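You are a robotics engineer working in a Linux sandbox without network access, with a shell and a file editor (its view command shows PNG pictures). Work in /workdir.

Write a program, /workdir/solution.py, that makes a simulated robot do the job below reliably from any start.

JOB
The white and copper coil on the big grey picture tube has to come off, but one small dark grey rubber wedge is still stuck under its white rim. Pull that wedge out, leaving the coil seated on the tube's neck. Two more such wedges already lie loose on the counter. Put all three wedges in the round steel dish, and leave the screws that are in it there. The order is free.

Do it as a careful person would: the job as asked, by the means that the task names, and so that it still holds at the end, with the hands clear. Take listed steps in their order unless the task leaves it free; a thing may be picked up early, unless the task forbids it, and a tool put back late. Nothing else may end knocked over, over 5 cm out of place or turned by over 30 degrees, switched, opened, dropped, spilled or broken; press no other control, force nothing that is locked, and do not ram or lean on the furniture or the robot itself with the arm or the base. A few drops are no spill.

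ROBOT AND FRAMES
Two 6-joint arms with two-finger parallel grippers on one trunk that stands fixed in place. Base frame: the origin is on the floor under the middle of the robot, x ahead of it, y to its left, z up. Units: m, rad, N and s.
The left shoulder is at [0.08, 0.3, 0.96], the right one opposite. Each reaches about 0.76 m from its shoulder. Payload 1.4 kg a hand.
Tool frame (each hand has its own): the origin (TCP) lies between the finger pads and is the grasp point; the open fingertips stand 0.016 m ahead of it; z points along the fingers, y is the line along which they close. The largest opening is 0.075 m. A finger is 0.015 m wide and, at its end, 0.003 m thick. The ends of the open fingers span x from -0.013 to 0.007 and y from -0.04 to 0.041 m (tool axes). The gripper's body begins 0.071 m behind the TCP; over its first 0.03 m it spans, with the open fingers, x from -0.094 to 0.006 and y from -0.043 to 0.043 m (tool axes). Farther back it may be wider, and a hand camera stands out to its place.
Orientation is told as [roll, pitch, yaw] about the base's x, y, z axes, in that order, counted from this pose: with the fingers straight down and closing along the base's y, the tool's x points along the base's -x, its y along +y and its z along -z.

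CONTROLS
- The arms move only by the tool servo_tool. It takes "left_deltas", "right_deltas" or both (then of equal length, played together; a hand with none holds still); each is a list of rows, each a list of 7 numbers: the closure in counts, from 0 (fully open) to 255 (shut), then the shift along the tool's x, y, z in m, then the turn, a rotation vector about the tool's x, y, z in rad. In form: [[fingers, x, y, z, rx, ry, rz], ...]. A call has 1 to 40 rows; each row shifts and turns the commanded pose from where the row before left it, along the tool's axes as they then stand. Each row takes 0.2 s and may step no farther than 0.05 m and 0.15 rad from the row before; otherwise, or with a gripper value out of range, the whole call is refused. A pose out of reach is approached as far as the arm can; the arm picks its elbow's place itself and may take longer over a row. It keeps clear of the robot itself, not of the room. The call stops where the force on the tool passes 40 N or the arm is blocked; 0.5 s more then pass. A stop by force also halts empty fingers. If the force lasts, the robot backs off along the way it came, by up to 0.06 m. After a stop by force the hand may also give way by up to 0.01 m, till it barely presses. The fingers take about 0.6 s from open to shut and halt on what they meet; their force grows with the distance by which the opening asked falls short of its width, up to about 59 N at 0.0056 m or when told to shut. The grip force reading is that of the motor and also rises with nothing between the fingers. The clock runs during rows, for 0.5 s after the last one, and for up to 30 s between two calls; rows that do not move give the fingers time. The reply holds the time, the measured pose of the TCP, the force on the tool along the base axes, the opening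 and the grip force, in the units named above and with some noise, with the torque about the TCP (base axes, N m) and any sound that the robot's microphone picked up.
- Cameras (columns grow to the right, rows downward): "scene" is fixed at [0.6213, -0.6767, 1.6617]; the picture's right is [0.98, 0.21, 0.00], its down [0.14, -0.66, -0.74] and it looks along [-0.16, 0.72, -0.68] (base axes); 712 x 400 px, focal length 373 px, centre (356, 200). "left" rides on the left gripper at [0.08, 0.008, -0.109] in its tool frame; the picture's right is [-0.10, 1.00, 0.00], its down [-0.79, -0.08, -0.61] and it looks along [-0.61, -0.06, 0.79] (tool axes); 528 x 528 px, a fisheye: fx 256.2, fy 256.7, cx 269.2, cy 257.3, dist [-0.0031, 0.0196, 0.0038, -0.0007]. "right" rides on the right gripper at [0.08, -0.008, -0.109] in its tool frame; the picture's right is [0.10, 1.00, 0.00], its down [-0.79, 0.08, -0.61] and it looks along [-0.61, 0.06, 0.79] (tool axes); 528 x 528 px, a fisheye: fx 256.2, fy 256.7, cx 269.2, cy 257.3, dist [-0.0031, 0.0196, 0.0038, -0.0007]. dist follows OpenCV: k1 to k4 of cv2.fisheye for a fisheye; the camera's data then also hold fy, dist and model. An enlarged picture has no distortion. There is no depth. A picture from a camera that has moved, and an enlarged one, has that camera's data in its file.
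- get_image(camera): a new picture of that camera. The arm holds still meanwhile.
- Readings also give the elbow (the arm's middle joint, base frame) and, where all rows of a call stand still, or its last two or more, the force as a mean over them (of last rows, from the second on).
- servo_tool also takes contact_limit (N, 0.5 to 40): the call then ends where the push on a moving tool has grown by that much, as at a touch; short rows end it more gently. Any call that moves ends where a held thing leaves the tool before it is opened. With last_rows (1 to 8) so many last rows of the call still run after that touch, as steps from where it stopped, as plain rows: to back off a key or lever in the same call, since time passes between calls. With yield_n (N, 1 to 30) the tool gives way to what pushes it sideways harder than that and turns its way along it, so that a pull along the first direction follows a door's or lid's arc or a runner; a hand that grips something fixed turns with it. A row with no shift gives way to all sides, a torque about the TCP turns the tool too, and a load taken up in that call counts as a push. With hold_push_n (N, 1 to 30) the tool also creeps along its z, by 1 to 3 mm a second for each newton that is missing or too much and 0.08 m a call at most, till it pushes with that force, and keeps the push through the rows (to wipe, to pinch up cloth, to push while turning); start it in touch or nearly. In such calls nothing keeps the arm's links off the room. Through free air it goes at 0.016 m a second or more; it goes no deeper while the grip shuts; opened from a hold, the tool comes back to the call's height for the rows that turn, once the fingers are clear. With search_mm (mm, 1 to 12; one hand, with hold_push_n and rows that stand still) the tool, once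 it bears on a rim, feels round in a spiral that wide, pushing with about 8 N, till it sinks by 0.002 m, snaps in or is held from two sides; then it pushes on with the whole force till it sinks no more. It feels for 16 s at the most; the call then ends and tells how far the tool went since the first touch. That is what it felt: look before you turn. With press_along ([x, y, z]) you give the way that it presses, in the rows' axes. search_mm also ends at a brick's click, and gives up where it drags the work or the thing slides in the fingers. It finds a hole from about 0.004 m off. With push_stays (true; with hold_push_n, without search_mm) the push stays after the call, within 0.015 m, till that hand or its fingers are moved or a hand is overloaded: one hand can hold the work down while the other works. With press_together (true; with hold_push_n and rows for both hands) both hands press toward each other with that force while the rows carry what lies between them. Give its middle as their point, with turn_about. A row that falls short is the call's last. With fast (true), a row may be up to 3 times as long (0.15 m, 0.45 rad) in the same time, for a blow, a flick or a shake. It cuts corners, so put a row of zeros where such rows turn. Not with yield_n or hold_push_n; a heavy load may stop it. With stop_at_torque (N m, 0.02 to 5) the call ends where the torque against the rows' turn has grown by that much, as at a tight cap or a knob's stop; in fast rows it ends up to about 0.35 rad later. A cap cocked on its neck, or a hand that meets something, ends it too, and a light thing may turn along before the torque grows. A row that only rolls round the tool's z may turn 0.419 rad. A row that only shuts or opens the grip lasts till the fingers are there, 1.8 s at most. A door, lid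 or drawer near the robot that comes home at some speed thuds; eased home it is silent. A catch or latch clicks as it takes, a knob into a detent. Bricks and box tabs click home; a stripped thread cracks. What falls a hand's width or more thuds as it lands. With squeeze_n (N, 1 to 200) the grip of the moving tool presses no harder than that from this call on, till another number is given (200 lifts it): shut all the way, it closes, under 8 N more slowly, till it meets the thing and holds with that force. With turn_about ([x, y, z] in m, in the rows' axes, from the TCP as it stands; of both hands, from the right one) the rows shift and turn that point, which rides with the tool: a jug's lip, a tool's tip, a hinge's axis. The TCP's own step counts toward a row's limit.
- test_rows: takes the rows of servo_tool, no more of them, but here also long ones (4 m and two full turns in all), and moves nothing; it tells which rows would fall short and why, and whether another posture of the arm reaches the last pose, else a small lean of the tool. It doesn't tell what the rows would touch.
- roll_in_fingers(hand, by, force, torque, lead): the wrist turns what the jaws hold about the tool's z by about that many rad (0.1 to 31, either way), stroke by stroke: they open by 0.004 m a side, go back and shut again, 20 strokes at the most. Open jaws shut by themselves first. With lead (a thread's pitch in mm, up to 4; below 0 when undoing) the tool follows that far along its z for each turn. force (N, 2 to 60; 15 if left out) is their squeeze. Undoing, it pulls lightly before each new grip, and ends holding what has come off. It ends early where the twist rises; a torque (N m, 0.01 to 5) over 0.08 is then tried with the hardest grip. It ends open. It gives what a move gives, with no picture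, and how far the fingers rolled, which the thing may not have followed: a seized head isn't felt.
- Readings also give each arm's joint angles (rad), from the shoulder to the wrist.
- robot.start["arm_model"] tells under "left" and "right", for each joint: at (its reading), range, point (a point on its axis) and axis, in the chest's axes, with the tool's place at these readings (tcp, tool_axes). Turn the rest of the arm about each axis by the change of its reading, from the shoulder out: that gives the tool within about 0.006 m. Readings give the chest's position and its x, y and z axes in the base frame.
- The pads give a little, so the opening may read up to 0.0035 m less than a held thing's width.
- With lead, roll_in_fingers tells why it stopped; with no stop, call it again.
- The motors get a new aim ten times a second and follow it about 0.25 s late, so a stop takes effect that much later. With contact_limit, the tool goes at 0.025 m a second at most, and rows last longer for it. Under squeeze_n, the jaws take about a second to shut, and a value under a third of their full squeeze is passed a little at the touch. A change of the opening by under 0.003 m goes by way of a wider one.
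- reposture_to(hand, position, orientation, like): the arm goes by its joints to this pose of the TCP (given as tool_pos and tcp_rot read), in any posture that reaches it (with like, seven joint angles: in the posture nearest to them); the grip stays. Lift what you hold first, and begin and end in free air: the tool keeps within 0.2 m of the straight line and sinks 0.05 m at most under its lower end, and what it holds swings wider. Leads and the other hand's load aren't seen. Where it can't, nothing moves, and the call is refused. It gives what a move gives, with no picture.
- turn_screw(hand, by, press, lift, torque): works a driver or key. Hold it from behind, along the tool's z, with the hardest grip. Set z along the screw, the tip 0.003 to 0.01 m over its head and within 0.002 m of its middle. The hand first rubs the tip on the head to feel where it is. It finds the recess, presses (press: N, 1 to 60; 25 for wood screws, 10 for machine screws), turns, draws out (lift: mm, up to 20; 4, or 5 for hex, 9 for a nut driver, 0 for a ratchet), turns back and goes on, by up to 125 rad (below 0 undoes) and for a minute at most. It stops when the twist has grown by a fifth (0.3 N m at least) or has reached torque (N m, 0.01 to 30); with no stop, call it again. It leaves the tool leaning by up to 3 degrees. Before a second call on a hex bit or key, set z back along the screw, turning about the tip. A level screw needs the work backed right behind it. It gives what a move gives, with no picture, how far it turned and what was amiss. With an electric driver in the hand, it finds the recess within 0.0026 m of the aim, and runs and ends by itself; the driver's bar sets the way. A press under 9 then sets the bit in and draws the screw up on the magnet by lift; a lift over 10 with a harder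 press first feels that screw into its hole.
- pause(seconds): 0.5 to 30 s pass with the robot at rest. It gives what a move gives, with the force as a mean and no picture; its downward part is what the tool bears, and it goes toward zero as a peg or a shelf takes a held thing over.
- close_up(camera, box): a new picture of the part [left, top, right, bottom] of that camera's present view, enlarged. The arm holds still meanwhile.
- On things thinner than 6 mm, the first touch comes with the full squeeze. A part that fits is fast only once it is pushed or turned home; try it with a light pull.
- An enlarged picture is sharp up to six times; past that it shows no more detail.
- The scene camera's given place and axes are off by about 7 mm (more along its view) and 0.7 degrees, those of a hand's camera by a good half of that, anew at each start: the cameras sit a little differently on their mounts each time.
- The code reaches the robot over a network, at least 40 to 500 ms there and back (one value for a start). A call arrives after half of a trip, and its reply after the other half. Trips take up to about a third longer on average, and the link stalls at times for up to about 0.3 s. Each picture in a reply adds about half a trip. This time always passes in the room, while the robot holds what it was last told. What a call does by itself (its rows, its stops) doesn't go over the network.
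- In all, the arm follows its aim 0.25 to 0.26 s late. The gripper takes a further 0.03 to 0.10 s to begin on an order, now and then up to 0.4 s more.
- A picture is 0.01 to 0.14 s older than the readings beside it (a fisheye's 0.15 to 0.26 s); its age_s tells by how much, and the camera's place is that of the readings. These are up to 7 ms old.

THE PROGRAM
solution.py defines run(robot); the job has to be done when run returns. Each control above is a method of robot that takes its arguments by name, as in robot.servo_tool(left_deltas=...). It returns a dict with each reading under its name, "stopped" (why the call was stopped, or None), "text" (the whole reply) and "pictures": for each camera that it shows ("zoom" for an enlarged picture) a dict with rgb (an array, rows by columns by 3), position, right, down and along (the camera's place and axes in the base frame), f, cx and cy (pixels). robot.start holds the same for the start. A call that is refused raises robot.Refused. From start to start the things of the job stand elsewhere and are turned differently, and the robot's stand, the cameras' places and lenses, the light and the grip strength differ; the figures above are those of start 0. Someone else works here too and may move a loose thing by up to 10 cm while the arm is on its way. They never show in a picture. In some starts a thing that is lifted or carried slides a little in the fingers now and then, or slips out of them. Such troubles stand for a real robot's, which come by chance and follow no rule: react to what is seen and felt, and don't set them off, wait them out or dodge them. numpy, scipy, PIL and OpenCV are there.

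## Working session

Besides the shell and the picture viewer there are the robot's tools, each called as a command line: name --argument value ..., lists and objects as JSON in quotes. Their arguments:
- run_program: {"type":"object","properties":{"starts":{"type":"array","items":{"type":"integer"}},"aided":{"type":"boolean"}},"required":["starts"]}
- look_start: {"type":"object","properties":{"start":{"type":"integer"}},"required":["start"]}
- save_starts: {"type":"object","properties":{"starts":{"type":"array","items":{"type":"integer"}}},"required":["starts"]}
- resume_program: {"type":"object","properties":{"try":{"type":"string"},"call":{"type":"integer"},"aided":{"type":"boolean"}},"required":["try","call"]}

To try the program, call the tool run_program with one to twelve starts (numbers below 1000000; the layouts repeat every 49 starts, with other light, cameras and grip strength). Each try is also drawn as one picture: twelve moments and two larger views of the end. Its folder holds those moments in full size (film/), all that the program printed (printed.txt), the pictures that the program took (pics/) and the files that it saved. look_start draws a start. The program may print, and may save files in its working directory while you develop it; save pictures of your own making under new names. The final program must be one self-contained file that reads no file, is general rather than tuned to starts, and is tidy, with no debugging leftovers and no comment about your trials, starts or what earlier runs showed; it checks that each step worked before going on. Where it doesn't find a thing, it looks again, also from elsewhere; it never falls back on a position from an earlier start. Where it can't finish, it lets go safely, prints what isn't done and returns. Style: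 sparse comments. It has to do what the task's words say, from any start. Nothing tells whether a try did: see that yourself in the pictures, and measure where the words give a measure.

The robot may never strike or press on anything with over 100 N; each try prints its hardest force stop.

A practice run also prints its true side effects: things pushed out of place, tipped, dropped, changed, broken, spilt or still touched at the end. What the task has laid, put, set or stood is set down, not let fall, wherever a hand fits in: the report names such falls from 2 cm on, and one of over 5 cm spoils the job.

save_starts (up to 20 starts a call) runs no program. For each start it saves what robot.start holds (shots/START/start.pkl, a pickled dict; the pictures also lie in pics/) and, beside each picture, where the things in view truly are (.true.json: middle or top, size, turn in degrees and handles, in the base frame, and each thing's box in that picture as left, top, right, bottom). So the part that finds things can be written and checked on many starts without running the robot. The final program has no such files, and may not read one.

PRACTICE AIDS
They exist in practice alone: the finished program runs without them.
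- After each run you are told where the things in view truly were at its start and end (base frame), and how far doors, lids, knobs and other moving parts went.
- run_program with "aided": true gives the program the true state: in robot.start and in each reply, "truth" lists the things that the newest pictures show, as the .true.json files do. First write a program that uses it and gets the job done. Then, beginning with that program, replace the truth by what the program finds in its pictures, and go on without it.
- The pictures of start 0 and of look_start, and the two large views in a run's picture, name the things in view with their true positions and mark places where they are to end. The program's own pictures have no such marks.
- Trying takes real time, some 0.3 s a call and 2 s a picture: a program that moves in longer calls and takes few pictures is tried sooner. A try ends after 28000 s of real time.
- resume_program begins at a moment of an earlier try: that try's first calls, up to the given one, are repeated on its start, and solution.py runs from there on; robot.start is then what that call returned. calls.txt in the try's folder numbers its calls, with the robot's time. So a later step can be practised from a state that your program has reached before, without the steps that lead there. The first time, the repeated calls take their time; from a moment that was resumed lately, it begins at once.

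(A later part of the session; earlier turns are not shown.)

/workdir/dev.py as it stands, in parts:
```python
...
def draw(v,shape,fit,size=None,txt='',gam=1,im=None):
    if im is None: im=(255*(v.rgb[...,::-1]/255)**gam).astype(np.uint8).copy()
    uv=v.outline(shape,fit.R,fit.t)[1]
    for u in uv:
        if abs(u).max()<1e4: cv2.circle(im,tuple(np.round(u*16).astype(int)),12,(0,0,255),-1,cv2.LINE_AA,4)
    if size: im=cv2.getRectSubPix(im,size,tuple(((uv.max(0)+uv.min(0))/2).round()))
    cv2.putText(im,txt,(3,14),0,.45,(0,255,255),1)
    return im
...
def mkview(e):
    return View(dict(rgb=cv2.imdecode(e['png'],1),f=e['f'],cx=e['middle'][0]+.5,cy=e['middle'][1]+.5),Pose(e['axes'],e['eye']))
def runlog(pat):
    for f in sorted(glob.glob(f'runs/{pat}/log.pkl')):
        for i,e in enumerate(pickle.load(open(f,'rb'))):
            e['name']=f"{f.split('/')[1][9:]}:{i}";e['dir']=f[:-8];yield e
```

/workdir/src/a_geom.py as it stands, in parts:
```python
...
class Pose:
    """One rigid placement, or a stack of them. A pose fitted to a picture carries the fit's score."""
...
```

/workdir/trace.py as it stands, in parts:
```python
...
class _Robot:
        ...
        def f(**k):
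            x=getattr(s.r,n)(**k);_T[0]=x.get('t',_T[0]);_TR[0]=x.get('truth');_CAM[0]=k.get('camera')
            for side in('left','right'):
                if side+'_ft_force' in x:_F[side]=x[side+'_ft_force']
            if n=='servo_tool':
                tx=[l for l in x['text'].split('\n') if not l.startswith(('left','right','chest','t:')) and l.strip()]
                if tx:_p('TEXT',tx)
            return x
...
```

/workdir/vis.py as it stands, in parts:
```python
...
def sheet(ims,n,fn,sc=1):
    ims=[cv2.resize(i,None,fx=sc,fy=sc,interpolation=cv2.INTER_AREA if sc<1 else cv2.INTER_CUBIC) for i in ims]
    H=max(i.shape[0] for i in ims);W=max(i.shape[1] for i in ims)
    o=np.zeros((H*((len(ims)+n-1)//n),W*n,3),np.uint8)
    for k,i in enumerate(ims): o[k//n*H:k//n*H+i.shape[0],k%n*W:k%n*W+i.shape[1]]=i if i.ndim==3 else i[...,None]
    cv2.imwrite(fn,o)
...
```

run_program --starts '[15,17,18,19,21,23]' --aided true

```text
start 15: the program ran to its end; ended at 322 s after 177 calls; force stops 0; side effects: none; picture: runs/020_start15/film.png
truly, at the start (base frame, m): rubber wedge middle [0.601, 0.269, 1.05], turned -167.0 degrees; steel parts dish middle [0.47, -0.01, 0.921], turned -90.0 degrees; rubber wedge middle [0.641, -0.068, 0.907], turned -165.0 degrees; rubber wedge middle [0.526, -0.197, 0.906], turned -104.0 degrees; enamel mug middle [0.47, -0.405, 0.94], turned -180.0 degrees; tube screw middle [0.47, -0.036, 0.925], turned -90.0 degrees; water bottle middle [0.59, -0.405, 1.006], turned -90.0 degrees; stove kettle middle [0.495, -0.555, 1.012], turned 180.0 degrees; tube screw middle [0.447, 0.003, 0.925], turned -10.0 degrees; kettle lid middle [0.478, -0.555, 1.037], turned 180.0 degrees; tube screw middle [0.493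, 0.003, 0.925], turned -50.0 degrees; picture tube middle [0.716, 0.3, 1.066], turned -60.0 degrees; deflection yoke middle [0.69, 0.29, 1.11], turned -60.0 degrees; degaussing lead middle [0.729, 0.351, 1.006]
truly, at the end (base frame, m): rubber wedge middle [0.433, -0.025, 0.923], turned 121.0 degrees; steel parts dish middle [0.47, -0.01, 0.921], turned -90.0 degrees; rubber wedge middle [0.509, -0.024, 0.921], turned -122.0 degrees; rubber wedge middle [0.473, 0.031, 0.92], turned -174.0 degrees; lid middle [0.59, -0.405, 1.11], turned -90.0 degrees; enamel mug middle [0.47, -0.405, 0.94], turned -180.0 degrees; kettle lid middle [0.478, -0.555, 1.037], turned 180.0 degrees; water bottle middle [0.59, -0.405, 1.006], turned -90.0 degrees; deflection yoke middle [0.69, 0.29, 1.11], turned -60.0 degrees; stove kettle middle [0.495, -0.555, 1.012], turned 180.0 degrees; picture tube middle [0.716, 0.3, 1.066], turned -60.0 degrees; degaussing lead middle [0.729, 0.351, 1.006]; tube screw middle [0.47, -0.036, 0.925], turned -90.0 degrees; tube screw middle [0.448, 0.003, 0.925], turned -10.0 degrees
truly, parts that move: yoke clamp screw turns from 0 (shut) to 1080 (open) degrees: 0 at the start, 0 to 0 on the way, 0 at the end
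test drop at [0.552 0.188 1.053]
Setback: the wedge is not in the fingers.
test drop at [ 0.518 -0.183  0.947]
Setback: the wedge is not in the fingers.
All three wedges are in the dish.
t 322.0 pics 99 cpu 69

start 17: the program ran to its end; ended at 541 s after 409 calls; force stops 0; side effects: none; picture: runs/020_start17/film.png
truly, at the start (base frame, m): rubber wedge middle [0.601, 0.269, 1.05], turned -167.0 degrees; steel parts dish middle [0.47, -0.01, 0.921], turned -90.0 degrees; rubber wedge middle [0.634, -0.118, 0.907], turned -134.0 degrees; rubber wedge middle [0.561, -0.3, 0.906], turned 42.0 degrees; enamel mug middle [0.47, -0.405, 0.94], turned -180.0 degrees; tube screw middle [0.47, -0.036, 0.925], turned -90.0 degrees; water bottle middle [0.59, -0.405, 1.006], turned -90.0 degrees; stove kettle middle [0.495, -0.555, 1.012], turned 180.0 degrees; tube screw middle [0.447, 0.003, 0.925], turned -10.0 degrees; kettle lid middle [0.478, -0.555, 1.037], turned 180.0 degrees; tube screw middle [0.493, 0.003, 0.925], turned -50.0 degrees; lid middle [0.59, -0.405, 1.11], turned -90.0 degrees; picture tube middle [0.716, 0.3, 1.066], turned -60.0 degrees; deflection yoke middle [0.69, 0.29, 1.11], turned -60.0 degrees; degaussing lead middle [0.729, 0.351, 1.006]
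truly, at the end (base frame, m): rubber wedge middle [0.442, -0.038, 0.921], turned -54.0 degrees; steel parts dish middle [0.47, -0.01, 0.921], turned -90.0 degrees; rubber wedge middle [0.466, 0.032, 0.921], turned 173.0 degrees; rubber wedge middle [0.508, -0.031, 0.919], turned -132.0 degrees; tube screw middle [0.47, -0.036, 0.925], turned -90.0 degrees; lid middle [0.59, -0.405, 1.11], turned -90.0 degrees; tube screw middle [0.448, 0.003, 0.925], turned -10.0 degrees; tube screw middle [0.493, 0.003, 0.925], turned -50.0 degrees; deflection yoke middle [0.69, 0.29, 1.11], turned -60.0 degrees; enamel mug middle [0.47, -0.405, 0.94], turned -180.0 degrees; water bottle middle [0.59, -0.405, 1.006], turned -90.0 degrees; picture tube middle [0.716, 0.3, 1.066], turned -60.0 degrees; kettle lid middle [0.478, -0.555, 1.037], turned 180.0 degrees; degaussing lead middle [0.729, 0.351, 1.006]; stove kettle middle [0.495, -0.555, 1.012], turned 180.0 degrees
truly, parts that move: yoke clamp screw turns from 0 (shut) to 1080 (open) degrees: 0 at the start, 0 to 0 on the way, 0 at the end
test drop at [0.582 0.214 1.049]
Setback: the wedge is not in the fingers.
test drop at [ 0.529 -0.042  0.995]
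Setback: the wedge is not in the fingers.
Setback: the hand did not come down where it should.
Setback: the hand did not come down where it should.
All three wedges are in the dish.
t 541.1 pics 299 cpu 171

start 18: the program ran to its end; ended at 396 s after 217 calls; force stops 0; side effects: none; picture: runs/020_start18/film.png
truly, at the start (base frame, m): rubber wedge middle [0.601, 0.219, 1.05], turned -167.0 degrees; steel parts dish middle [0.47, -0.06, 0.921], turned -90.0 degrees; rubber wedge middle [0.637, -0.206, 0.907], turned 71.0 degrees; rubber wedge middle [0.478, -0.164, 0.906], turned -179.0 degrees; enamel mug middle [0.47, -0.455, 0.94], turned -180.0 degrees; tube screw middle [0.47, -0.086, 0.925], turned -90.0 degrees; tube screw middle [0.447, -0.047, 0.925], turned -10.0 degrees; tube screw middle [0.493, -0.047, 0.925], turned -50.0 degrees; water bottle middle [0.59, -0.455, 1.006], turned -90.0 degrees; stove kettle middle [0.495, -0.605, 1.012], turned 180.0 degrees; kettle lid middle [0.478, -0.605, 1.037], turned 180.0 degrees; lid middle [0.59, -0.455, 1.11], turned -90.0 degrees; picture tube middle [0.716, 0.25, 1.066], turned -60.0 degrees; deflection yoke middle [0.69, 0.24, 1.11], turned -60.0 degrees; degaussing lead middle [0.729, 0.301, 1.006]
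truly, at the end (base frame, m): rubber wedge middle [0.438, -0.089, 0.921], turned 116.0 degrees; steel parts dish middle [0.47, -0.06, 0.921], turned -90.0 degrees; rubber wedge middle [0.503, -0.08, 0.921], turned 59.0 degrees; rubber wedge middle [0.468, -0.019, 0.92], turned -178.0 degrees; lid middle [0.59, -0.455, 1.11], turned -90.0 degrees; deflection yoke middle [0.69, 0.24, 1.11], turned -60.0 degrees; tube screw middle [0.47, -0.086, 0.925], turned -90.0 degrees; enamel mug middle [0.47, -0.455, 0.94], turned -180.0 degrees; tube screw middle [0.448, -0.047, 0.925], turned -10.0 degrees; water bottle middle [0.59, -0.455, 1.006], turned -90.0 degrees; tube screw middle [0.493, -0.047, 0.925], turned -50.0 degrees; kettle lid middle [0.478, -0.605, 1.037], turned 180.0 degrees; picture tube middle [0.716, 0.25, 1.066], turned -60.0 degrees; degaussing lead middle [0.729, 0.301, 1.006]; stove kettle middle [0.495, -0.605, 1.012], turned 180.0 degrees
truly, parts that move: yoke clamp screw turns from 0 (shut) to 1080 (open) degrees: 0 at the start, 0 to 0 on the way, 0 at the end
test drop at [0.565 0.177 1.061]
Setback: the wedge is not in the fingers.
test drop at [ 0.583 -0.104  0.975]
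Setback: the wedge is not in the fingers.
Setback: the wedge is no longer where it was seen.
All three wedges are in the dish.
t 395.8 pics 130 cpu 95

start 19: the program ran to its end; ended at 552 s after 419 calls; force stops 0; side effects: rubber wedge was let fall 4 cm into its place; picture: runs/020_start19/film.png
truly, at the start (base frame, m): rubber wedge middle [0.651, 0.169, 1.05], turned -167.0 degrees; steel parts dish middle [0.52, -0.11, 0.921], turned -90.0 degrees; rubber wedge middle [0.597, -0.294, 0.907], turned -33.0 degrees; rubber wedge middle [0.521, -0.351, 0.906], turned 40.0 degrees; tube screw middle [0.52, -0.136, 0.925], turned -90.0 degrees; tube screw middle [0.497, -0.097, 0.925], turned -10.0 degrees; enamel mug middle [0.52, -0.505, 0.94], turned -180.0 degrees; tube screw middle [0.543, -0.097, 0.925], turned -50.0 degrees; water bottle middle [0.64, -0.505, 1.006], turned -90.0 degrees; stove kettle middle [0.545, -0.655, 1.012], turned 180.0 degrees; kettle lid middle [0.528, -0.655, 1.037], turned 180.0 degrees
truly, at the end (base frame, m): rubber wedge middle [0.49, -0.138, 0.923], turned -83.0 degrees; steel parts dish middle [0.52, -0.11, 0.921], turned -90.0 degrees; rubber wedge middle [0.581, -0.187, 0.906], turned 9.0 degrees; rubber wedge middle [0.555, -0.13, 0.92], turned 60.0 degrees; tube screw middle [0.498, -0.097, 0.925], turned -10.0 degrees; tube screw middle [0.52, -0.136, 0.925], turned -90.0 degrees; tube screw middle [0.543, -0.097, 0.925], turned -50.0 degrees; yoke clamp screw middle [0.745, 0.165, 1.159], turned to 0.0 degrees (shut 0.0, open 1080.0); deflection yoke middle [0.74, 0.19, 1.11], turned -60.0 degrees; picture tube middle [0.766, 0.2, 1.066], turned -60.0 degrees; lid middle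 [0.64, -0.505, 1.11], turned -90.0 degrees; degaussing lead middle [0.779, 0.251, 1.006]; enamel mug middle [0.52, -0.505, 0.94], turned -180.0 degrees; water bottle middle [0.64, -0.505, 1.006], turned -90.0 degrees
truly, parts that move: yoke clamp screw turns from 0 (shut) to 1080 (open) degrees: 0 at the start, 0 to 0 on the way, 0 at the end
test drop at [0.608 0.108 1.058]
Setback: the wedge is not in the fingers.
test drop at [ 0.586 -0.22   0.959]
Setback: the wedge is not in the fingers.
Setback: the wedge is no longer where it was seen.
Setback: the wedge is no longer where it was seen.
Setback: the wedge is no longer where it was seen.
Setback: the wedge is no longer where it was seen.
Setback: the wedge is no longer where it was seen.
Not done: 2 of the 3 wedges were last seen in the dish.
t 552.0 pics 328 cpu 192

start 21: the program ran to its end; ended at 515 s after 350 calls; force stops 0; side effects: none; picture: runs/020_start21/film.png
truly, at the start (base frame, m): rubber wedge middle [0.651, 0.219, 1.05], turned -167.0 degrees; steel parts dish middle [0.52, -0.06, 0.921], turned -90.0 degrees; rubber wedge middle [0.643, -0.126, 0.907], turned 3.0 degrees; rubber wedge middle [0.541, -0.171, 0.906], turned -62.0 degrees; enamel mug middle [0.52, -0.455, 0.94], turned -180.0 degrees; tube screw middle [0.52, -0.086, 0.925], turned -90.0 degrees; tube screw middle [0.497, -0.047, 0.925], turned -10.0 degrees; tube screw middle [0.543, -0.047, 0.925], turned -50.0 degrees; water bottle middle [0.64, -0.455, 1.006], turned -90.0 degrees; stove kettle middle [0.545, -0.605, 1.012], turned 180.0 degrees; kettle lid middle [0.528, -0.605, 1.037], turned 180.0 degrees; picture tube middle [0.766, 0.25, 1.066], turned -60.0 degrees
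truly, at the end (base frame, m): rubber wedge middle [0.492, -0.091, 0.92], turned 99.0 degrees; steel parts dish middle [0.52, -0.059, 0.921], turned -90.0 degrees; rubber wedge middle [0.512, -0.018, 0.921], turned 6.0 degrees; rubber wedge middle [0.556, -0.082, 0.919], turned 64.0 degrees; lid middle [0.64, -0.455, 1.11], turned -90.0 degrees; enamel mug middle [0.52, -0.455, 0.94], turned -180.0 degrees; kettle lid middle [0.528, -0.605, 1.037], turned 180.0 degrees; water bottle middle [0.64, -0.455, 1.006], turned -90.0 degrees; tube screw middle [0.52, -0.085, 0.925], turned -90.0 degrees; yoke clamp screw middle [0.745, 0.215, 1.159], turned to 0.0 degrees (shut 0.0, open 1080.0); deflection yoke middle [0.74, 0.24, 1.11], turned -60.0 degrees; stove kettle middle [0.545, -0.605, 1.012], turned 180.0 degrees; tube screw middle [0.497, -0.046, 0.925], turned -10.0 degrees; tube screw middle [0.542, -0.047, 0.925], turned -50.0 degrees; picture tube middle [0.766, 0.25, 1.066], turned -60.0 degrees
truly, parts that move: yoke clamp screw turns from 0 (shut) to 1080 (open) degrees: 0 at the start, 0 to 0 on the way, 0 at the end
test drop at [0.559 0.025 1.014]
Setback: the wedge is not in the fingers.
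test drop at [ 0.531 -0.16   0.999]
Setback: the wedge is not in the fingers.
Setback: the wedge is no longer where it was seen.
Setback: the hand did not come down where it should.
Setback: the hand did not come down where it should.
All three wedges are in the dish.
t 515.0 pics 236 cpu 137

start 23: the program ran to its end; ended at 393 s after 286 calls; force stops 0; side effects: wedge was dropped, not set down; rubber wedge was let fall 5 cm into its place; picture: runs/020_start23/film.png
truly, at the start (base frame, m): rubber wedge middle [0.651, 0.269, 1.05], turned -167.0 degrees; steel parts dish middle [0.52, -0.01, 0.921], turned -90.0 degrees; rubber wedge middle [0.617, -0.188, 0.907], turned 130.0 degrees; rubber wedge middle [0.527, -0.174, 0.906], turned 116.0 degrees; enamel mug middle [0.52, -0.405, 0.94], turned -180.0 degrees; tube screw middle [0.52, -0.036, 0.925], turned -90.0 degrees; tube screw middle [0.497, 0.003, 0.925], turned -10.0 degrees; stove kettle middle [0.545, -0.555, 1.012], turned 180.0 degrees; water bottle middle [0.64, -0.405, 1.006], turned -90.0 degrees; kettle lid middle [0.528, -0.555, 1.037], turned 180.0 degrees; tube screw middle [0.543, 0.003, 0.925], turned -50.0 degrees; lid middle [0.64, -0.405, 1.11], turned -90.0 degrees; picture tube middle [0.766, 0.3, 1.066], turned -60.0 degrees
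truly, at the end (base frame, m): rubber wedge middle [0.529, 0.021, 0.924], turned 157.0 degrees; steel parts dish middle [0.52, -0.012, 0.921], turned -87.0 degrees; rubber wedge middle [0.564, -0.025, 0.921], turned -122.0 degrees; rubber wedge middle [0.535, -0.013, 0.924], turned 160.0 degrees; lid middle [0.64, -0.405, 1.11], turned -90.0 degrees; enamel mug middle [0.52, -0.405, 0.94], turned -180.0 degrees; kettle lid middle [0.528, -0.555, 1.037], turned 180.0 degrees; water bottle middle [0.64, -0.405, 1.006], turned -90.0 degrees; stove kettle middle [0.545, -0.555, 1.012], turned 180.0 degrees; deflection yoke middle [0.74, 0.29, 1.11], turned -60.0 degrees; tube screw middle [0.522, -0.038, 0.925], turned -87.0 degrees; picture tube middle [0.766, 0.3, 1.066], turned -60.0 degrees; tube screw middle [0.498, 0.0, 0.925], turned -7.0 degrees
truly, parts that move: yoke clamp screw turns from 0 (shut) to 1080 (open) degrees: 0 at the start, 0 to 0 on the way, 0 at the end
test drop at [0.62  0.261 1.079]
Setback: the wedge is not in the fingers.
test drop at [ 0.528 -0.003  0.983]
Setback: the wedge is not in the fingers.
All three wedges are in the dish.
t 363.4 pics 217 cpu 101
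```

```bash
cd /workdir && cat > tr.sh <<'E'
# tr.sh run t0 t1 [pattern]
awk -v a=$2 -v b=$3 '$1>=a && $1<=b' runs/$1/trace.txt | grep -E "${4:-DROP|TROUBLE|fetch|plan_|stow|see_wedges -> \[<|seek_|TEXT}" | sed 's/  */ /g' | cut -c1-${5:-170}
E
sh tr.sh 020_start19 70 420
```

```text
 77.8 stow left
 77.8 plan_placing left -> plan(left cost 3.8 pad [ 0.496 -0.122 0.924] [-86. 39. 11.] open 27 room 6.1 el 0.49 None)
 82.8 DROP [0.608 0.108 1.058]
 85.7 TROUBLE play the wedge is not in the fingers
 97.7 seek_loose 
 97.7 see_wedges -> [<[0.452 0.031 0.909] [-18. -0. -90.] 0.46>]
 97.7 see_wedges -> [<[ 0.536 -0.35 0.907] [42. -0. -0.] 0.51>]
 97.7 see_wedges -> [<[ 0.612 -0.292 0.907] [-31. 0. -0.] 0.56>]
 97.7 see_wedges -> [<[ 0.604 -0.292 0.907] [-33. -0. 0.] 0.59>]
 97.7 see_wedges -> [<[ 0.528 -0.346 0.906] [40. 0. -0.] 0.51>]
 97.7 see_wedges -> [<[0.458 0.034 0.909] [-20. -0. -90.] 0.61>]
 97.7 fetch <[ 0.604 -0.292 0.907] [-33. -0. 0.] 0.59>
 97.7 plan_grasp right -> plan(right cost 0.0 pad [ 0.608 -0.294 0.907] [-33. 32. 0.] open 43 room 32.6 el 0.62 None)
124.7 stow right
124.7 plan_placing right -> plan(right cost 1.6 pad [ 0.563 -0.126 0.922] [68. 25. -4.] open 27 room 8.5 el 0.49 None)
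130.8 DROP [ 0.586 -0.22 0.959]
133.6 TROUBLE play the wedge is not in the fingers
152.0 seek_loose 
152.0 see_wedges -> [<[0.459 0.035 0.909] [-20. -0. -90.] 0.51>]
152.0 see_wedges -> [<[ 0.587 -0.187 0.906] [ 9. -0. 180.] 0.42>]
152.0 see_wedges -> [<[ 0.52 -0.543 0.909] [151. -0. -90.] 0.44>]
152.0 see_wedges -> [<[ 0.527 -0.349 0.906] [40. -0. -0.] 0.57>]
152.0 see_wedges -> [<[ 0.587 -0.186 0.906] [ 9. -0. 180.] 0.42>]
152.0 see_wedges -> [<[ 0.587 -0.187 0.907] [ 9. -0. -180.] 0.41>]
152.0 see_wedges -> [<[ 0.587 -0.187 0.907] [ 9. -0. 180.] 0.42>]
152.0 see_wedges -> [<[ 0.528 -0.347 0.907] [39. 0. -0.] 0.56>]
152.0 see_wedges -> [<[0.458 0.034 0.909] [-20. -0. -90.] 0.56>]
152.0 see_wedges -> [<[ 0.526 -0.35 0.906] [39. -0. -0.] 0.66>]
152.0 see_wedges -> [<[0.46 0.036 0.909] [-21. -0. -90.] 0.50>]
152.0 see_wedges -> [<[ 0.587 -0.187 0.907] [ 7. -0. -180.] 0.37>]
152.0 fetch <[ 0.587 -0.187 0.907] [ 7. -0. -180.] 0.37>
152.0 plan_grasp right -> plan(right cost 8.5 pad [ 0.596 -0.186 0.912] [-11. 20. 14.] open 43 room 4.0 el 0.40 None)
152.0 plan_grasp right -> plan(right cost 15.2 pad [ 0.587 -0.19 0.908] [84. 49. -2.] open 66 room 0.9 el 0.39 None)
152.0 plan_nudge right -> plan(right cost 0.5 pad [ 0.559 -0.198 0.906] [-49. 11. 26.] open 0 room 11.1 el 1.19 [0.051 0.021 0. ])
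187.6 TROUBLE fetch the wedge is no longer where it was seen
203.9 seek_loose 
203.9 see_wedges -> [<[0.455 0.033 0.909] [-20. -0. -90.] 0.52>]
203.9 see_wedges -> [<[ 0.588 -0.186 0.906] [ 10. -0. -180.] 0.38>]
203.9 see_wedges -> [<[ 0.532 -0.35 0.906] [41. -0. -0.] 0.54>]
203.9 see_wedges -> [<[ 0.588 -0.186 0.907] [ 10. -0. -180.] 0.38>]
203.9 see_wedges -> [<[ 0.588 -0.186 0.907] [ 10. -0. -180.] 0.37>]
203.9 see_wedges -> [<[ 0.589 -0.186 0.906] [ 10. -0. -180.] 0.37>]
203.9 see_wedges -> [<[ 0.53 -0.349 0.906] [41. 0. -0.] 0.44>]
203.9 see_wedges -> [<[0.457 0.034 0.909] [-20. -0. -90.] 0.58>]
203.9 see_wedges -> [<[0.456 0.033 0.909] [-20. -0. -90.] 0.50>]
203.9 see_wedges -> [<[ 0.531 -0.348 0.906] [40. -0. 0.] 0.66>]
203.9 see_wedges -> [<[ 0.589 -0.185 0.907] [ 8. -0. 180.] 0.36>]
203.9 fetch <[ 0.531 -0.348 0.906] [40. -0. 0.] 0.66>
203.9 plan_grasp right -> plan(right cost 0.0 pad [ 0.534 -0.345 0.906] [40. 32. 0.] open 43 room 21.9 el 1.14 None)
243.2 stow right
243.2 plan_placing right -> plan(right cost 1.2 pad [ 0.562 -0.127 0.923] [62. 24. -2.] open 26 room 9.4 el 0.47 None)
268.7 see_wedges -> [<[ 0.563 -0.128 0.92 ] [62. -0. -0.] 0.47>]
277.2 seek_loose 
277.2 see_wedges -> [<[0.455 0.033 0.909] [-20. -0. -90.] 0.52>]
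277.2 see_wedges -> [<[ 0.588 -0.186 0.906] [ 10. -0. -180.] 0.37>]
277.2 see_wedges -> [<[ 0.588 -0.186 0.907] [ 10. -0. -180.] 0.37>]
277.2 see_wedges -> [<[ 0.588 -0.185 0.907] [ 10. -0. -180.] 0.37>]
277.2 see_wedges -> [<[ 0.588 -0.186 0.907] [ 10. -0. -180.] 0.37>]
277.2 see_wedges -> [<[0.457 0.034 0.91 ] [-20. -0. -90.] 0.58>]
277.2 see_wedges -> [<[ 0.563 -0.128 0.92 ] [62. -0. -0.] 0.39>]
277.2 see_wedges -> [<[ 0.563 -0.129 0.92 ] [60. -0. -0.] 0.43>]
277.2 see_wedges -> [<[0.456 0.033 0.91 ] [-20. -0. -90.] 0.50>]
277.2 see_wedges -> [<[ 0.589 -0.185 0.906] [ 8. -0. -180.] 0.37>]
277.2 fetch <[ 0.589 -0.185 0.906] [ 8. -0. -180.] 0.37>
277.2 plan_grasp right -> plan(right cost 9.0 pad [ 0.599 -0.184 0.911] [-12. 21. 14.] open 43 room 3.8 el 0.39 None)
277.2 plan_grasp right -> plan(right cost 17.0 pad [ 0.589 -0.188 0.907] [85. 50. -2.] open 66 room -0.1 el 0.37 None)
277.2 plan_nudge right -> plan(right cost 0.5 pad [ 0.562 -0.197 0.906] [-50. 9. 26.] open 0 room 11.1 el 1.13 [0.05 0.023 0. ])
309.8 TROUBLE fetch the wedge is no longer where it was seen
324.0 seek_loose 
324.0 see_wedges -> [<[0.451 0.03 0.909] [-17. -0. -90.] 0.45>]
324.0 see_wedges -> [<[ 0.587 -0.188 0.909] [10. -0. 90.] 0.33>]
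324.0 see_wedges -> [<[0.457 0.034 0.909] [-20. -0. -90.] 0.58>]
324.0 see_wedges -> [<[ 0.562 -0.129 0.92 ] [58. 0. -0.] 0.41>]
324.0 see_wedges -> [<[ 0.657 -0.595 0.909] [-155. 0. -90.] 0.33>]
324.0 see_wedges -> [<[ 0.562 -0.128 0.92 ] [ 62. -0. 180.] 0.38>]
324.0 see_wedges -> [<[0.458 0.035 0.909] [-21. -0. -90.] 0.50>]
324.0 see_wedges -> [<[ 0.588 -0.186 0.906] [ 7. -0. -180.] 0.37>]
324.0 fetch <[0.457 0.034 0.909] [-20. -0. -90.] 0.58>
324.0 plan_grasp right -> plan(right cost 0.0 pad [0.461 0.033 0.907] [-19. 33. 0.] open 37 room 37.6 el 0.49 None)
324.0 plan_grasp left -> plan(left cost 0.0 pad [0.461 0.033 0.906] [-20. 32. -0.] open 37 room 37.9 el 1.32 None)
361.6 stow left
361.6 plan_placing left -> plan(left cost 1.4 pad [ 0.495 -0.137 0.922] [-78. 41. 3.] open 21 room 8.5 el 0.38 None)
374.2 plan_placing left -> plan(left cost 1.7 pad [ 0.495 -0.137 0.923] [-79. 43. 3.] open 21 room 8.5 el 0.42 None)
392.3 see_wedges -> [<[ 0.496 -0.134 0.923] [-81. 0. -90.] 0.54> <[ 0.56 -0.125 0.92 ] [60. -0. -0.] 0.38>]
403.0 seek_loose 
403.0 see_wedges -> [<[0.531 0.364 0.906] [ 123. -0. -180.] 0.31>]
403.0 see_wedges -> [<[ 0.587 -0.188 0.909] [10. -0. 90.] 0.32>]
403.0 see_wedges -> [<[ 0.586 -0.185 0.909] [ 8. 0. -90.] 0.31>]
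403.0 see_wedges -> [<[ 0.562 -0.128 0.92 ] [62. -0. -0.] 0.37>]
403.0 see_wedges -> [<[ 0.563 -0.129 0.92 ] [61. -0. -0.] 0.37>]
403.0 see_wedges -> [<[ 0.588 -0.186 0.907] [ 8. -0. -180.] 0.36>]
403.0 fetch <[ 0.588 -0.186 0.907] [ 8. -0. -180.] 0.36>
403.0 plan_grasp right -> plan(right cost 8.7 pad [ 0.598 -0.185 0.912] [-11. 21. 14.] open 43 room 3.6 el 0.39 None)
403.0 plan_grasp right -> plan(right cost 15.9 pad [ 0.588 -0.189 0.908] [85. 50. -2.] open 66 room 0.2 el 0.37 None)
403.0 plan_nudge right -> plan(right cost 0.5 pad [ 0.561 -0.198 0.906] [-48. 10. 26.] open 0 room 11.1 el 1.11 [0.05 0.022 0. ])
```

```bash
cd /workdir && cat > s15.py <<'E'
# s15.py n  pat:who:t0:t1:minscore:count ...
from dev import *
ims=[]
for a in sys.argv[2:]:
  pat,who,t0,t1,ms,c=a.split(':')
  for e in [e for e in runlog(pat) if e['who'] in who.split(',') and float(t0)<=e['t']<=float(t1) and max(f[3] for f in e['fits'])>=float(ms)][:int(c)]:
    v=mkview(e);im=None;F=[f for f in e['fits'] if f[3]>=float(ms)]
    for s,R,t,sc in F: im=draw(v,getattr(main,s),Pose(R,t),None,'',.7,im)
    if e['cam']!='scene': im=im[::-1,::-1].copy()
    cv2.putText(im,e['name']+' %s t%.0f %.2f'%(e['cam'][0],e['t'],max(f[3] for f in F)),(3,24),0,.8,(0,255,255),2);ims.append(cv2.resize(im,(528,528)))
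n=int(sys.argv[1]);sheet(ims,n,'v/a.png',min(1,3/n))
E
python s15.py 5 020_start19:see_wedges:150:153:.4:3 020_start19:see_again:180:320:0:1 020_start19:see_again:300:320:0:1; sh tr.sh 020_start19 170 190 'play|again';sh tr.sh 020_start19 350 393 'play|again|touch'
```

```text
187.6 play right pad [ 0.557 -0.199 0.964] [-48. 11. 26.] lag [ 2. 1. -3.] F [-5.0, -1.6, -0.8] gap 0.2
187.6 see_again 0.00 offset [ 6. -2. 2.] pad-w [-30. 9. -57.]
352.4 play left pad [0.461 0.035 0.968] [-20. 33. -0.] lag [-0. -3. -7.] F [-0.6, 0.1, 0.9] gap 37.2
352.4 see_again 0.55 offset [ 9. 3. -6.] pad-w [ 5. -56. 7.]
352.4 touch_down left <[0.456 0.035 0.916] [ 160. 32. -180.] 0.00> 0.004
354.8 play left pad [0.461 0.035 0.94 ] [-20. 32. 0.] lag [ 0. -2. -4.] F [2.1, 0.4, 1.7] gap 37.2
354.8 see_again 0.52 offset [11. 2. -6.] pad-w [ 4. -30. 3.]
358.1 play left pad [0.463 0.033 0.904] [-20. 33. 0.] lag [ -1. -1. -10.] F [1.4, 0.5, 5.0] gap 37.2
358.1 see_again 0.48 offset [13. 2. -5.] pad-w [8. 4. 1.]
359.6 play left pad [0.466 0.031 0.905] [-20. 33. -0.] lag [ -2. -1. -14.] F [2.2, -1.0, 6.3] gap 11.8
361.6 play left pad [0.465 0.034 0.929] [-20. 32. 0.] lag [ 1. -3. 11.] F [0.4, -0.1, -2.1] gap 11.8
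365.2 play left pad [0.464 0.035 0.955] [-20. 31. 1.] lag [ 1. -1. 5.] F [-5.6, 3.6, -3.8] gap 11.8
372.6 play left pad [ 0.497 -0.133 1.011] [-76. 48. 7.] lag [-1. -4. -4.] F [-5.1, 6.9, -2.8] gap 11.8
374.2 play left pad [ 0.496 -0.134 0.983] [-77. 46. 6.] lag [-0. -3. -6.] F [1.9, -1.3, 1.1] gap 11.8
378.1 play left pad [ 0.493 -0.136 0.982] [-78. 47. 6.] lag [ 2. -1. -4.] F [-6.6, 5.6, -2.8] gap 11.8
378.1 touch_down left <[ 0.493 -0.13 0.931] [ 98. 43. 176.] 0.00> 0.012
380.6 play left pad [ 0.493 -0.137 0.957] [-79. 44. 4.] lag [ 3. -1. -4.] F [-0.3, 0.2, 1.0] gap 11.7
380.6 see_dish_again 0.53 offset [ 6. 3. -6.]
383.7 play left pad [ 0.497 -0.14 0.924] [-79. 44. 4.] lag [ 0. 2. -14.] F [3.4, -4.1, 5.2] gap 11.7
383.7 see_dish_again 0.53 offset [ 6. 3. -6.]
385.6 play left pad [ 0.495 -0.14 0.925] [-79. 45. 4.] lag [ 2. 2. -14.] F [2.2, -1.6, 1.8] gap 20.8
388.1 play left pad [ 0.495 -0.139 0.968] [-79. 46. 5.] lag [ 0. -1. 12.] F [-1.8, 0.8, -2.1] gap 20.8
392.3 play left pad [ 0.527 -0.108 1.021] [-42. 49. -0.] lag [ 0. -2. 4.] F [1.0, 0.3, 0.3] gap 20.8
```

View /workdir/v/a.png

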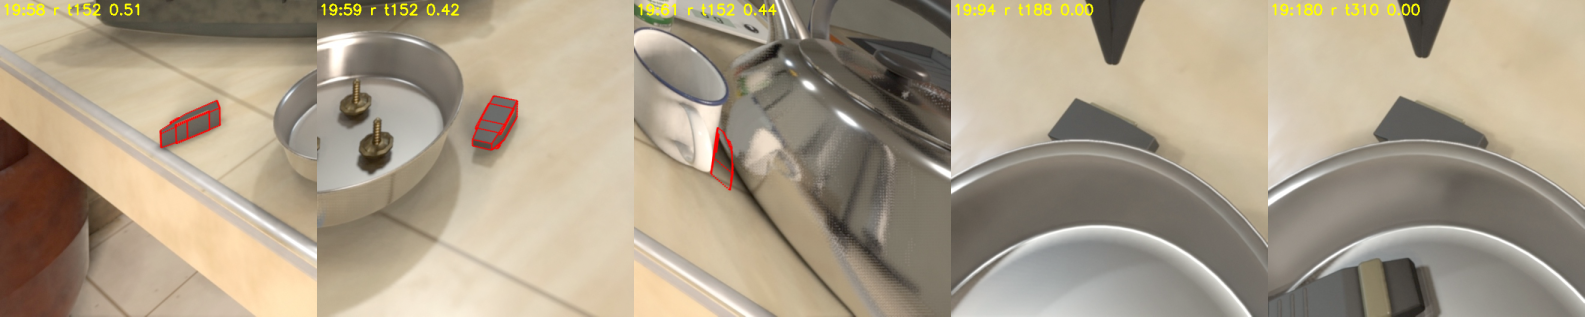

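```bash
cd /workdir && for s in 17 21; do grep -B16 -m1 "TROUBLE touch_down the hand" runs/020_start$s/trace.txt | sed 's/  */ /g' | cut -c1-150; sh tr.sh 020_start$s 0 999 'fetch |plan_|TROUBLE|DROP' 130; done; for s in 15 18 23; do sh tr.sh 020_start$s 60 999 ' fetch|DROP' 130; done
```

```text
172.7 play right pad [ 0.46 -0.118 0.998] [21. 33. 0.] lag [ 0. 2. -6.] F [1.0, -0.4, 1.7] gap 42.6
174.3 play right pad [ 0.461 -0.117 0.967] [21. 33. 0.] lag [-1. 1. -6.] F [-0.1, 0.2, 2.2] gap 42.6
174.3 see_again 0.46 offset [-10. 5. -5.] pad-w [ 24. -8. -68.]
174.3 touch_down right <[ 0.455 -0.118 0.916] [-159. 32. -180.] 0.00> 0.004
176.9 play right pad [ 0.461 -0.117 0.943] [21. 33. 0.] lag [-0. 1. -6.] F [1.2, -0.8, 1.2] gap 42.6
176.9 see_again 0.48 offset [-10. 6. -5.] pad-w [ 5. 1. -36.]
180.1 play right pad [ 0.46 -0.116 0.912] [21. 33. 1.] lag [ -0. 0. -17.] F [0.9, 0.0, 8.0] gap 42.6
180.1 see_again 0.46 offset [-11. 9. -4.] pad-w [ 4. 3. -5.]
182.1 play right pad [ 0.459 -0.117 0.929] [21. 32. 0.] lag [ 2. -1. 3.] F [-1.1, -0.2, -1.9] gap 42.7
182.1 see_again 0.47 offset [-11. 9. -5.] pad-w [ 6. 1. -21.]
184.9 play right pad [ 0.463 -0.117 0.911] [21. 33. 0.] lag [ -1. -2. -21.] F [-1.6, -0.2, 10.2] gap 42.5
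184.9 see_again 0.47 offset [-11. 10. -4.] pad-w [ 2. -1. -5.]
186.9 play right pad [ 0.457 -0.118 0.922] [21. 31. 0.] lag [ 2. -0. 7.] F [-1.4, -0.1, -1.8] gap 42.6
186.9 see_again 0.47 offset [-10. 9. -5.] pad-w [ 8. -1. -14.]
189.6 play right pad [ 0.463 -0.116 0.91 ] [21. 33. 0.] lag [ -2. -2. -23.] F [-0.6, -0.6, 11.3] gap 42.5
189.6 see_again 0.46 offset [-11. 9. -4.] pad-w [ 2. -1. -5.]
189.6 TROUBLE touch_down the hand did not come down where it should
 44.6 fetch <[0.627 0.282 1.05 ] [-170. 19. 0.] 0.54>
 44.6 plan_grasp left -> plan(left cost 1.1 pad [0.619 0.28 1.047] [10. 47. 0.] open 43 room 20.1 el 0.41 None)
 71.7 plan_placing left -> plan(left cost 1.6 pad [0.473 0.045 0.921] [ 7. 26. 3.] open 27 room 7.7 el 0.82 None)
 76.3 DROP [0.582 0.214 1.049]
 79.8 TROUBLE play the wedge is not in the fingers
 91.0 fetch <[ 0.566 -0.281 0.907] [42. 0. -0.] 0.54>
 91.0 plan_grasp right -> plan(right cost 2.9 pad [ 0.569 -0.278 0.907] [16. 34. -2.] open 43 room 10.7 el 1.29 None)
113.5 plan_placing right -> plan(right cost 1.5 pad [0.474 0.045 0.924] [-3. 27. 2.] open 27 room 8.5 el 0.74 None)
122.6 DROP [ 0.529 -0.042 0.995]
125.3 TROUBLE play the wedge is not in the fingers
146.4 fetch <[ 0.464 -0.115 0.906] [-159. -0. 180.] 0.32>
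146.4 plan_grasp right -> plan(right cost 0.0 pad [ 0.46 -0.116 0.906] [21. 32. -0.] open 43 room 13.2 el 1.60 None)
146.4 plan_grasp left -> plan(left cost 2.2 pad [ 0.46 -0.116 0.909] [ 6. 44. -6.] open 43 room 11.7 el 0.39 None)
189.6 TROUBLE touch_down the hand did not come down where it should
206.6 fetch <[ 0.626 -0.112 0.906] [-137. -0. -0.] 0.59>
206.6 plan_grasp right -> plan(right cost 12.2 pad [ 0.623 -0.115 0.912] [ 43. 27. -14.] open 43 room -3.0 el 0.51 None)
206.6 plan_grasp right -> plan(right cost 16.5 pad [ 0.623 -0.109 0.907] [-40. 43. 1.] open 66 room -2.2 el 0.37 None)
206.6 plan_nudge right -> plan(right cost 0.7 pad [ 0.654 -0.1 0.906] [ 7. 37. 4.] open 0 room 10.5 el 0.45 [-0.051 -0.022 0. ])
234.4 plan_grasp right -> plan(right cost 12.0 pad [ 0.623 -0.115 0.912] [ 44. 28. -14.] open 43 room -2.8 el 0.44 None)
234.4 plan_grasp right -> plan(right cost 18.3 pad [ 0.624 -0.109 0.908] [-40. 45. 2.] open 66 room -2.8 el 0.30 None)
234.4 plan_nudge right -> plan(right cost 0.8 pad [ 0.654 -0.1 0.906] [ 8. 39. 4.] open 0 room 10.7 el 0.44 [-0.05 -0.022 0. ])
259.8 fetch <[ 0.609 -0.128 0.907] [-118. 0. -0.] 0.64>
259.8 plan_grasp right -> plan(right cost 4.3 pad [ 0.609 -0.127 0.91 ] [ 73. 32. -10.] open 43 room 6.3 el 0.42 None)
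259.8 plan_grasp right -> plan(right cost 13.8 pad [ 0.606 -0.127 0.907] [-27. 33. 1.] open 66 room -1.7 el 0.31 None)
293.4 plan_placing right -> plan(right cost 1.3 pad [0.474 0.045 0.927] [-5. 23. 4.] open 27 room 9.3 el 0.41 None)
330.7 fetch <[0.522 0.188 0.907] [90. 0. -0.] 0.55>
330.7 plan_grasp left -> plan(left cost 4.7 pad [0.522 0.19 0.911] [ 76. 30. -12.] open 43 room 6.4 el 0.94 None)
330.7 plan_grasp left -> plan(left cost 5.0 pad [0.521 0.188 0.907] [ 3. 44. 0.] open 66 room 10.5 el 1.62 None)
380.5 plan_placing left -> plan(left cost 0.8 pad [ 0.437 -0.015 0.927] [-64. 27. -0.] open 26 room 9.1 el 0.94 None)
417.6 fetch <[ 0.478 -0.12 0.907] [-154. -0. 180.] 0.40>
417.6 plan_grasp right -> plan(right cost 0.0 pad [ 0.474 -0.122 0.907] [26. 32. -0.] open 43 room 17.8 el 1.62 None)
417.6 plan_grasp left -> plan(left cost 3.9 pad [ 0.474 -0.122 0.91 ] [ 6. 45. -9.] open 43 room 11.4 el 0.36 None)
458.9 TROUBLE touch_down the hand did not come down where it should
474.4 fetch <[ 0.476 -0.12 0.907] [-157. -0. 180.] 0.43>
474.4 plan_grasp right -> plan(right cost 0.0 pad [ 0.472 -0.122 0.907] [23. 32. -0.] open 43 room 17.6 el 1.56 None)
474.4 plan_grasp left -> plan(left cost 3.2 pad [ 0.472 -0.122 0.909] [ 5. 45. -8.] open 43 room 11.6 el 0.38 None)
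509.0 plan_placing right -> plan(right cost 1.7 pad [ 0.507 -0.017 0.924] [48. 33. -3.] open 26 room 7.7 el 1.09 None)
330.4 plan_grasp left -> plan(left cost 157.4 pad [ 0.496 -0.17 0.907] [-113. 31. 1.] open 66 room 10.3 el 0.00 None)
353.2 play right pad [ 0.501 -0.174 0.97 ] [-31. 26. 7.] lag [-0. 1. -7.] F [-1.4, -0.9, -0.4] gap 42.8
353.2 see_again 0.41 offset [-4. 0. -5.] pad-w [ 4. 3. -74.]
353.2 touch_down right <[ 0.496 -0.171 0.919] [146. 25. 173.] 0.00> 0.004
355.8 play right pad [ 0.501 -0.172 0.945] [-31. 26. 7.] lag [-1. -1. -6.] F [-3.1, -0.3, 0.4] gap 42.8
355.8 see_again 0.41 offset [-4. 3. -4.] pad-w [ 6. -3. -39.]
359.0 play right pad [ 0.502 -0.171 0.913] [-31. 26. 7.] lag [ -3. -2. -17.] F [1.8, 2.9, 8.4] gap 42.8
359.0 see_again 0.47 offset [-5. 4. -4.] pad-w [ 6. -3. -6.]
361.0 play right pad [ 0.499 -0.174 0.934] [-31. 26. 6.] lag [ 0. -1. 2.] F [-5.2, -0.9, -2.0] gap 42.8
361.0 see_again 0.41 offset [-5. 3. -6.] pad-w [ 7. 2. -27.]
363.8 play right pad [ 0.502 -0.173 0.911] [-31. 26. 7.] lag [ -2. -1. -18.] F [1.4, 2.2, 8.1] gap 42.8
363.8 see_again 0.45 offset [-5. 3. -4.] pad-w [ 7. -0. -6.]
365.8 play right pad [ 0.497 -0.174 0.931] [-31. 25. 6.] lag [ 1. -0. 2.] F [-3.3, -2.0, -1.1] gap 42.8
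365.8 see_again 0.42 offset [-5. 3. -5.] pad-w [ 6. 3. -23.]
368.7 play right pad [ 0.501 -0.174 0.911] [-31. 27. 7.] lag [ -3. -1. -20.] F [2.6, 1.7, 10.3] gap 42.8
368.7 see_again 0.47 offset [-5. 3. -4.] pad-w [ 7. 0. -6.]
368.7 TROUBLE touch_down the hand did not come down where it should
 45.4 fetch <[0.655 0.221 1.05 ] [-168. 19. -2.] 0.54>
 45.4 plan_grasp left -> plan(left cost 1.3 pad [0.646 0.219 1.048] [13. 48. 0.] open 43 room 20.0 el 0.41 None)
 73.7 plan_placing left -> plan(left cost 2.3 pad [ 0.488 -0.074 0.922] [-75. 31. 2.] open 27 room 6.8 el 0.46 None)
 80.7 DROP [0.559 0.025 1.014]
 83.4 TROUBLE play the wedge is not in the fingers
 96.9 fetch <[ 0.541 -0.167 0.906] [-62. 0. 0.] 0.57>
 96.9 plan_grasp right -> plan(right cost 0.2 pad [ 0.543 -0.171 0.907] [-63. 28. 2.] open 43 room 11.4 el 0.65 None)
126.4 plan_placing right -> plan(right cost 1.5 pad [ 0.557 -0.073 0.923] [61. 25. -1.] open 27 room 7.9 el 0.39 None)
133.1 DROP [ 0.531 -0.16 0.999]
136.0 TROUBLE play the wedge is not in the fingers
157.9 fetch <[ 0.497 -0.17 0.907] [140. 0. 180.] 0.31>
157.9 plan_grasp right -> plan(right cost 2.2 pad [ 0.496 -0.169 0.909] [-42. 22. 6.] open 43 room 7.5 el 1.22 None)
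157.9 plan_grasp left -> plan(left cost 5.4 pad [ 0.493 -0.167 0.91 ] [-21. 49. 8.] open 43 room 5.9 el 0.38 None)
157.9 plan_grasp left -> plan(left cost 161.2 pad [ 0.497 -0.17 0.908] [-112. 31. 2.] open 66 room 9.6 el 0.00 None)
185.7 TROUBLE fetch the wedge is no longer where it was seen
200.5 fetch <[ 0.643 -0.125 0.906] [ 2. -0. -0.] 0.62>
200.5 plan_grasp right -> plan(right cost 0.5 pad [ 0.647 -0.124 0.907] [12. 35. 1.] open 43 room 11.5 el 0.43 None)
230.1 plan_placing right -> plan(right cost 2.7 pad [ 0.524 -0.015 0.922] [ 1. 30. 5.] open 27 room 6.7 el 0.81 None)
261.6 fetch <[0.586 0.099 0.906] [178. -0. 180.] 0.51>
261.6 plan_grasp left -> plan(left cost 2.1 pad [0.578 0.099 0.908] [ 7. 46. 4.] open 43 room 9.4 el 1.16 None)
291.9 plan_placing left -> plan(left cost 3.1 pad [ 0.489 -0.075 0.925] [-80. 43. 3.] open 27 room 6.3 el 0.85 None)
330.4 fetch <[ 0.496 -0.17 0.906] [-34. -0. 180.] 0.51>
330.4 plan_grasp right -> plan(right cost 1.1 pad [ 0.5 -0.173 0.909] [-31. 25. 6.] open 43 room 9.4 el 1.31 None)
330.4 plan_grasp left -> plan(left cost 4.7 pad [ 0.499 -0.172 0.91 ] [-25. 49. 9.] open 43 room 5.9 el 0.36 None)
330.4 plan_grasp left -> plan(left cost 157.4 pad [ 0.496 -0.17 0.907] [-113. 31. 1.] open 66 room 10.3 el 0.00 None)
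368.7 TROUBLE touch_down the hand did not come down where it should
383.4 fetch <[ 0.496 -0.17 0.907] [-34. -0. 180.] 0.52>
383.4 plan_grasp right -> plan(right cost 1.1 pad [ 0.5 -0.173 0.909] [-31. 26. 6.] open 43 room 9.6 el 1.31 None)
383.4 plan_grasp left -> plan(left cost 4.5 pad [ 0.499 -0.172 0.909] [-24. 49. 7.] open 43 room 5.6 el 0.36 None)
383.4 plan_grasp left -> plan(left cost 156.8 pad [ 0.496 -0.17 0.907] [-114. 31. 1.] open 66 room 10.7 el 0.00 None)
418.1 TROUBLE touch_down the hand did not come down where it should
441.5 fetch <[ 0.493 -0.173 0.907] [-33. -0. 180.] 0.49>
441.5 plan_grasp right -> plan(right cost 0.6 pad [ 0.497 -0.175 0.908] [-30. 27. 5.] open 43 room 10.3 el 1.35 None)
441.5 plan_grasp left -> plan(left cost 3.1 pad [ 0.496 -0.175 0.908] [-25. 48. 5.] open 43 room 7.0 el 0.37 None)
472.5 plan_placing right -> plan(right cost 2.0 pad [ 0.558 -0.076 0.926] [62. 24. -5.] open 27 room 7.2 el 0.48 None)
 77.7 DROP [0.552 0.188 1.053]
 92.3 fetch <[0.53 0.081 0.909] [-166. -0. 90.] 0.60>
157.4 fetch <[ 0.525 -0.194 0.907] [-104. 0. -0.] 0.57>
184.0 DROP [ 0.518 -0.183 0.947]
203.1 fetch <[ 0.52 -0.183 0.907] [-104. 0. 0.] 0.64>
264.1 fetch <[ 0.64 -0.065 0.906] [-165. -0. 0.] 0.62>
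 80.5 DROP [0.565 0.177 1.061]
 94.8 fetch <[ 0.65 -0.19 0.907] [72. -0. -0.] 0.56>
150.4 DROP [ 0.583 -0.104 0.975]
170.5 fetch <[0.442 0.135 0.907] [151. -0. -0.] 0.52>
233.4 fetch <[ 0.575 -0.123 0.907] [67. -0. 0.] 0.63>
290.8 fetch <[ 0.489 -0.149 0.906] [-179. 0. -0.] 0.59>
313.7 TROUBLE fetch the wedge is no longer where it was seen
333.0 fetch <[ 0.489 -0.15 0.907] [-179. 0. 0.] 0.64>
 86.4 DROP [0.62 0.261 1.079]
102.2 fetch <[ 0.533 -0.175 0.906] [115. 0. -0.] 0.58>
147.9 DROP [ 0.528 -0.003 0.983]
173.8 fetch <[ 0.619 -0.188 0.907] [129. -0. -0.] 0.61>
270.2 fetch <[0.628 0.262 1.035] [-164. 31. -6.] 0.50>
```

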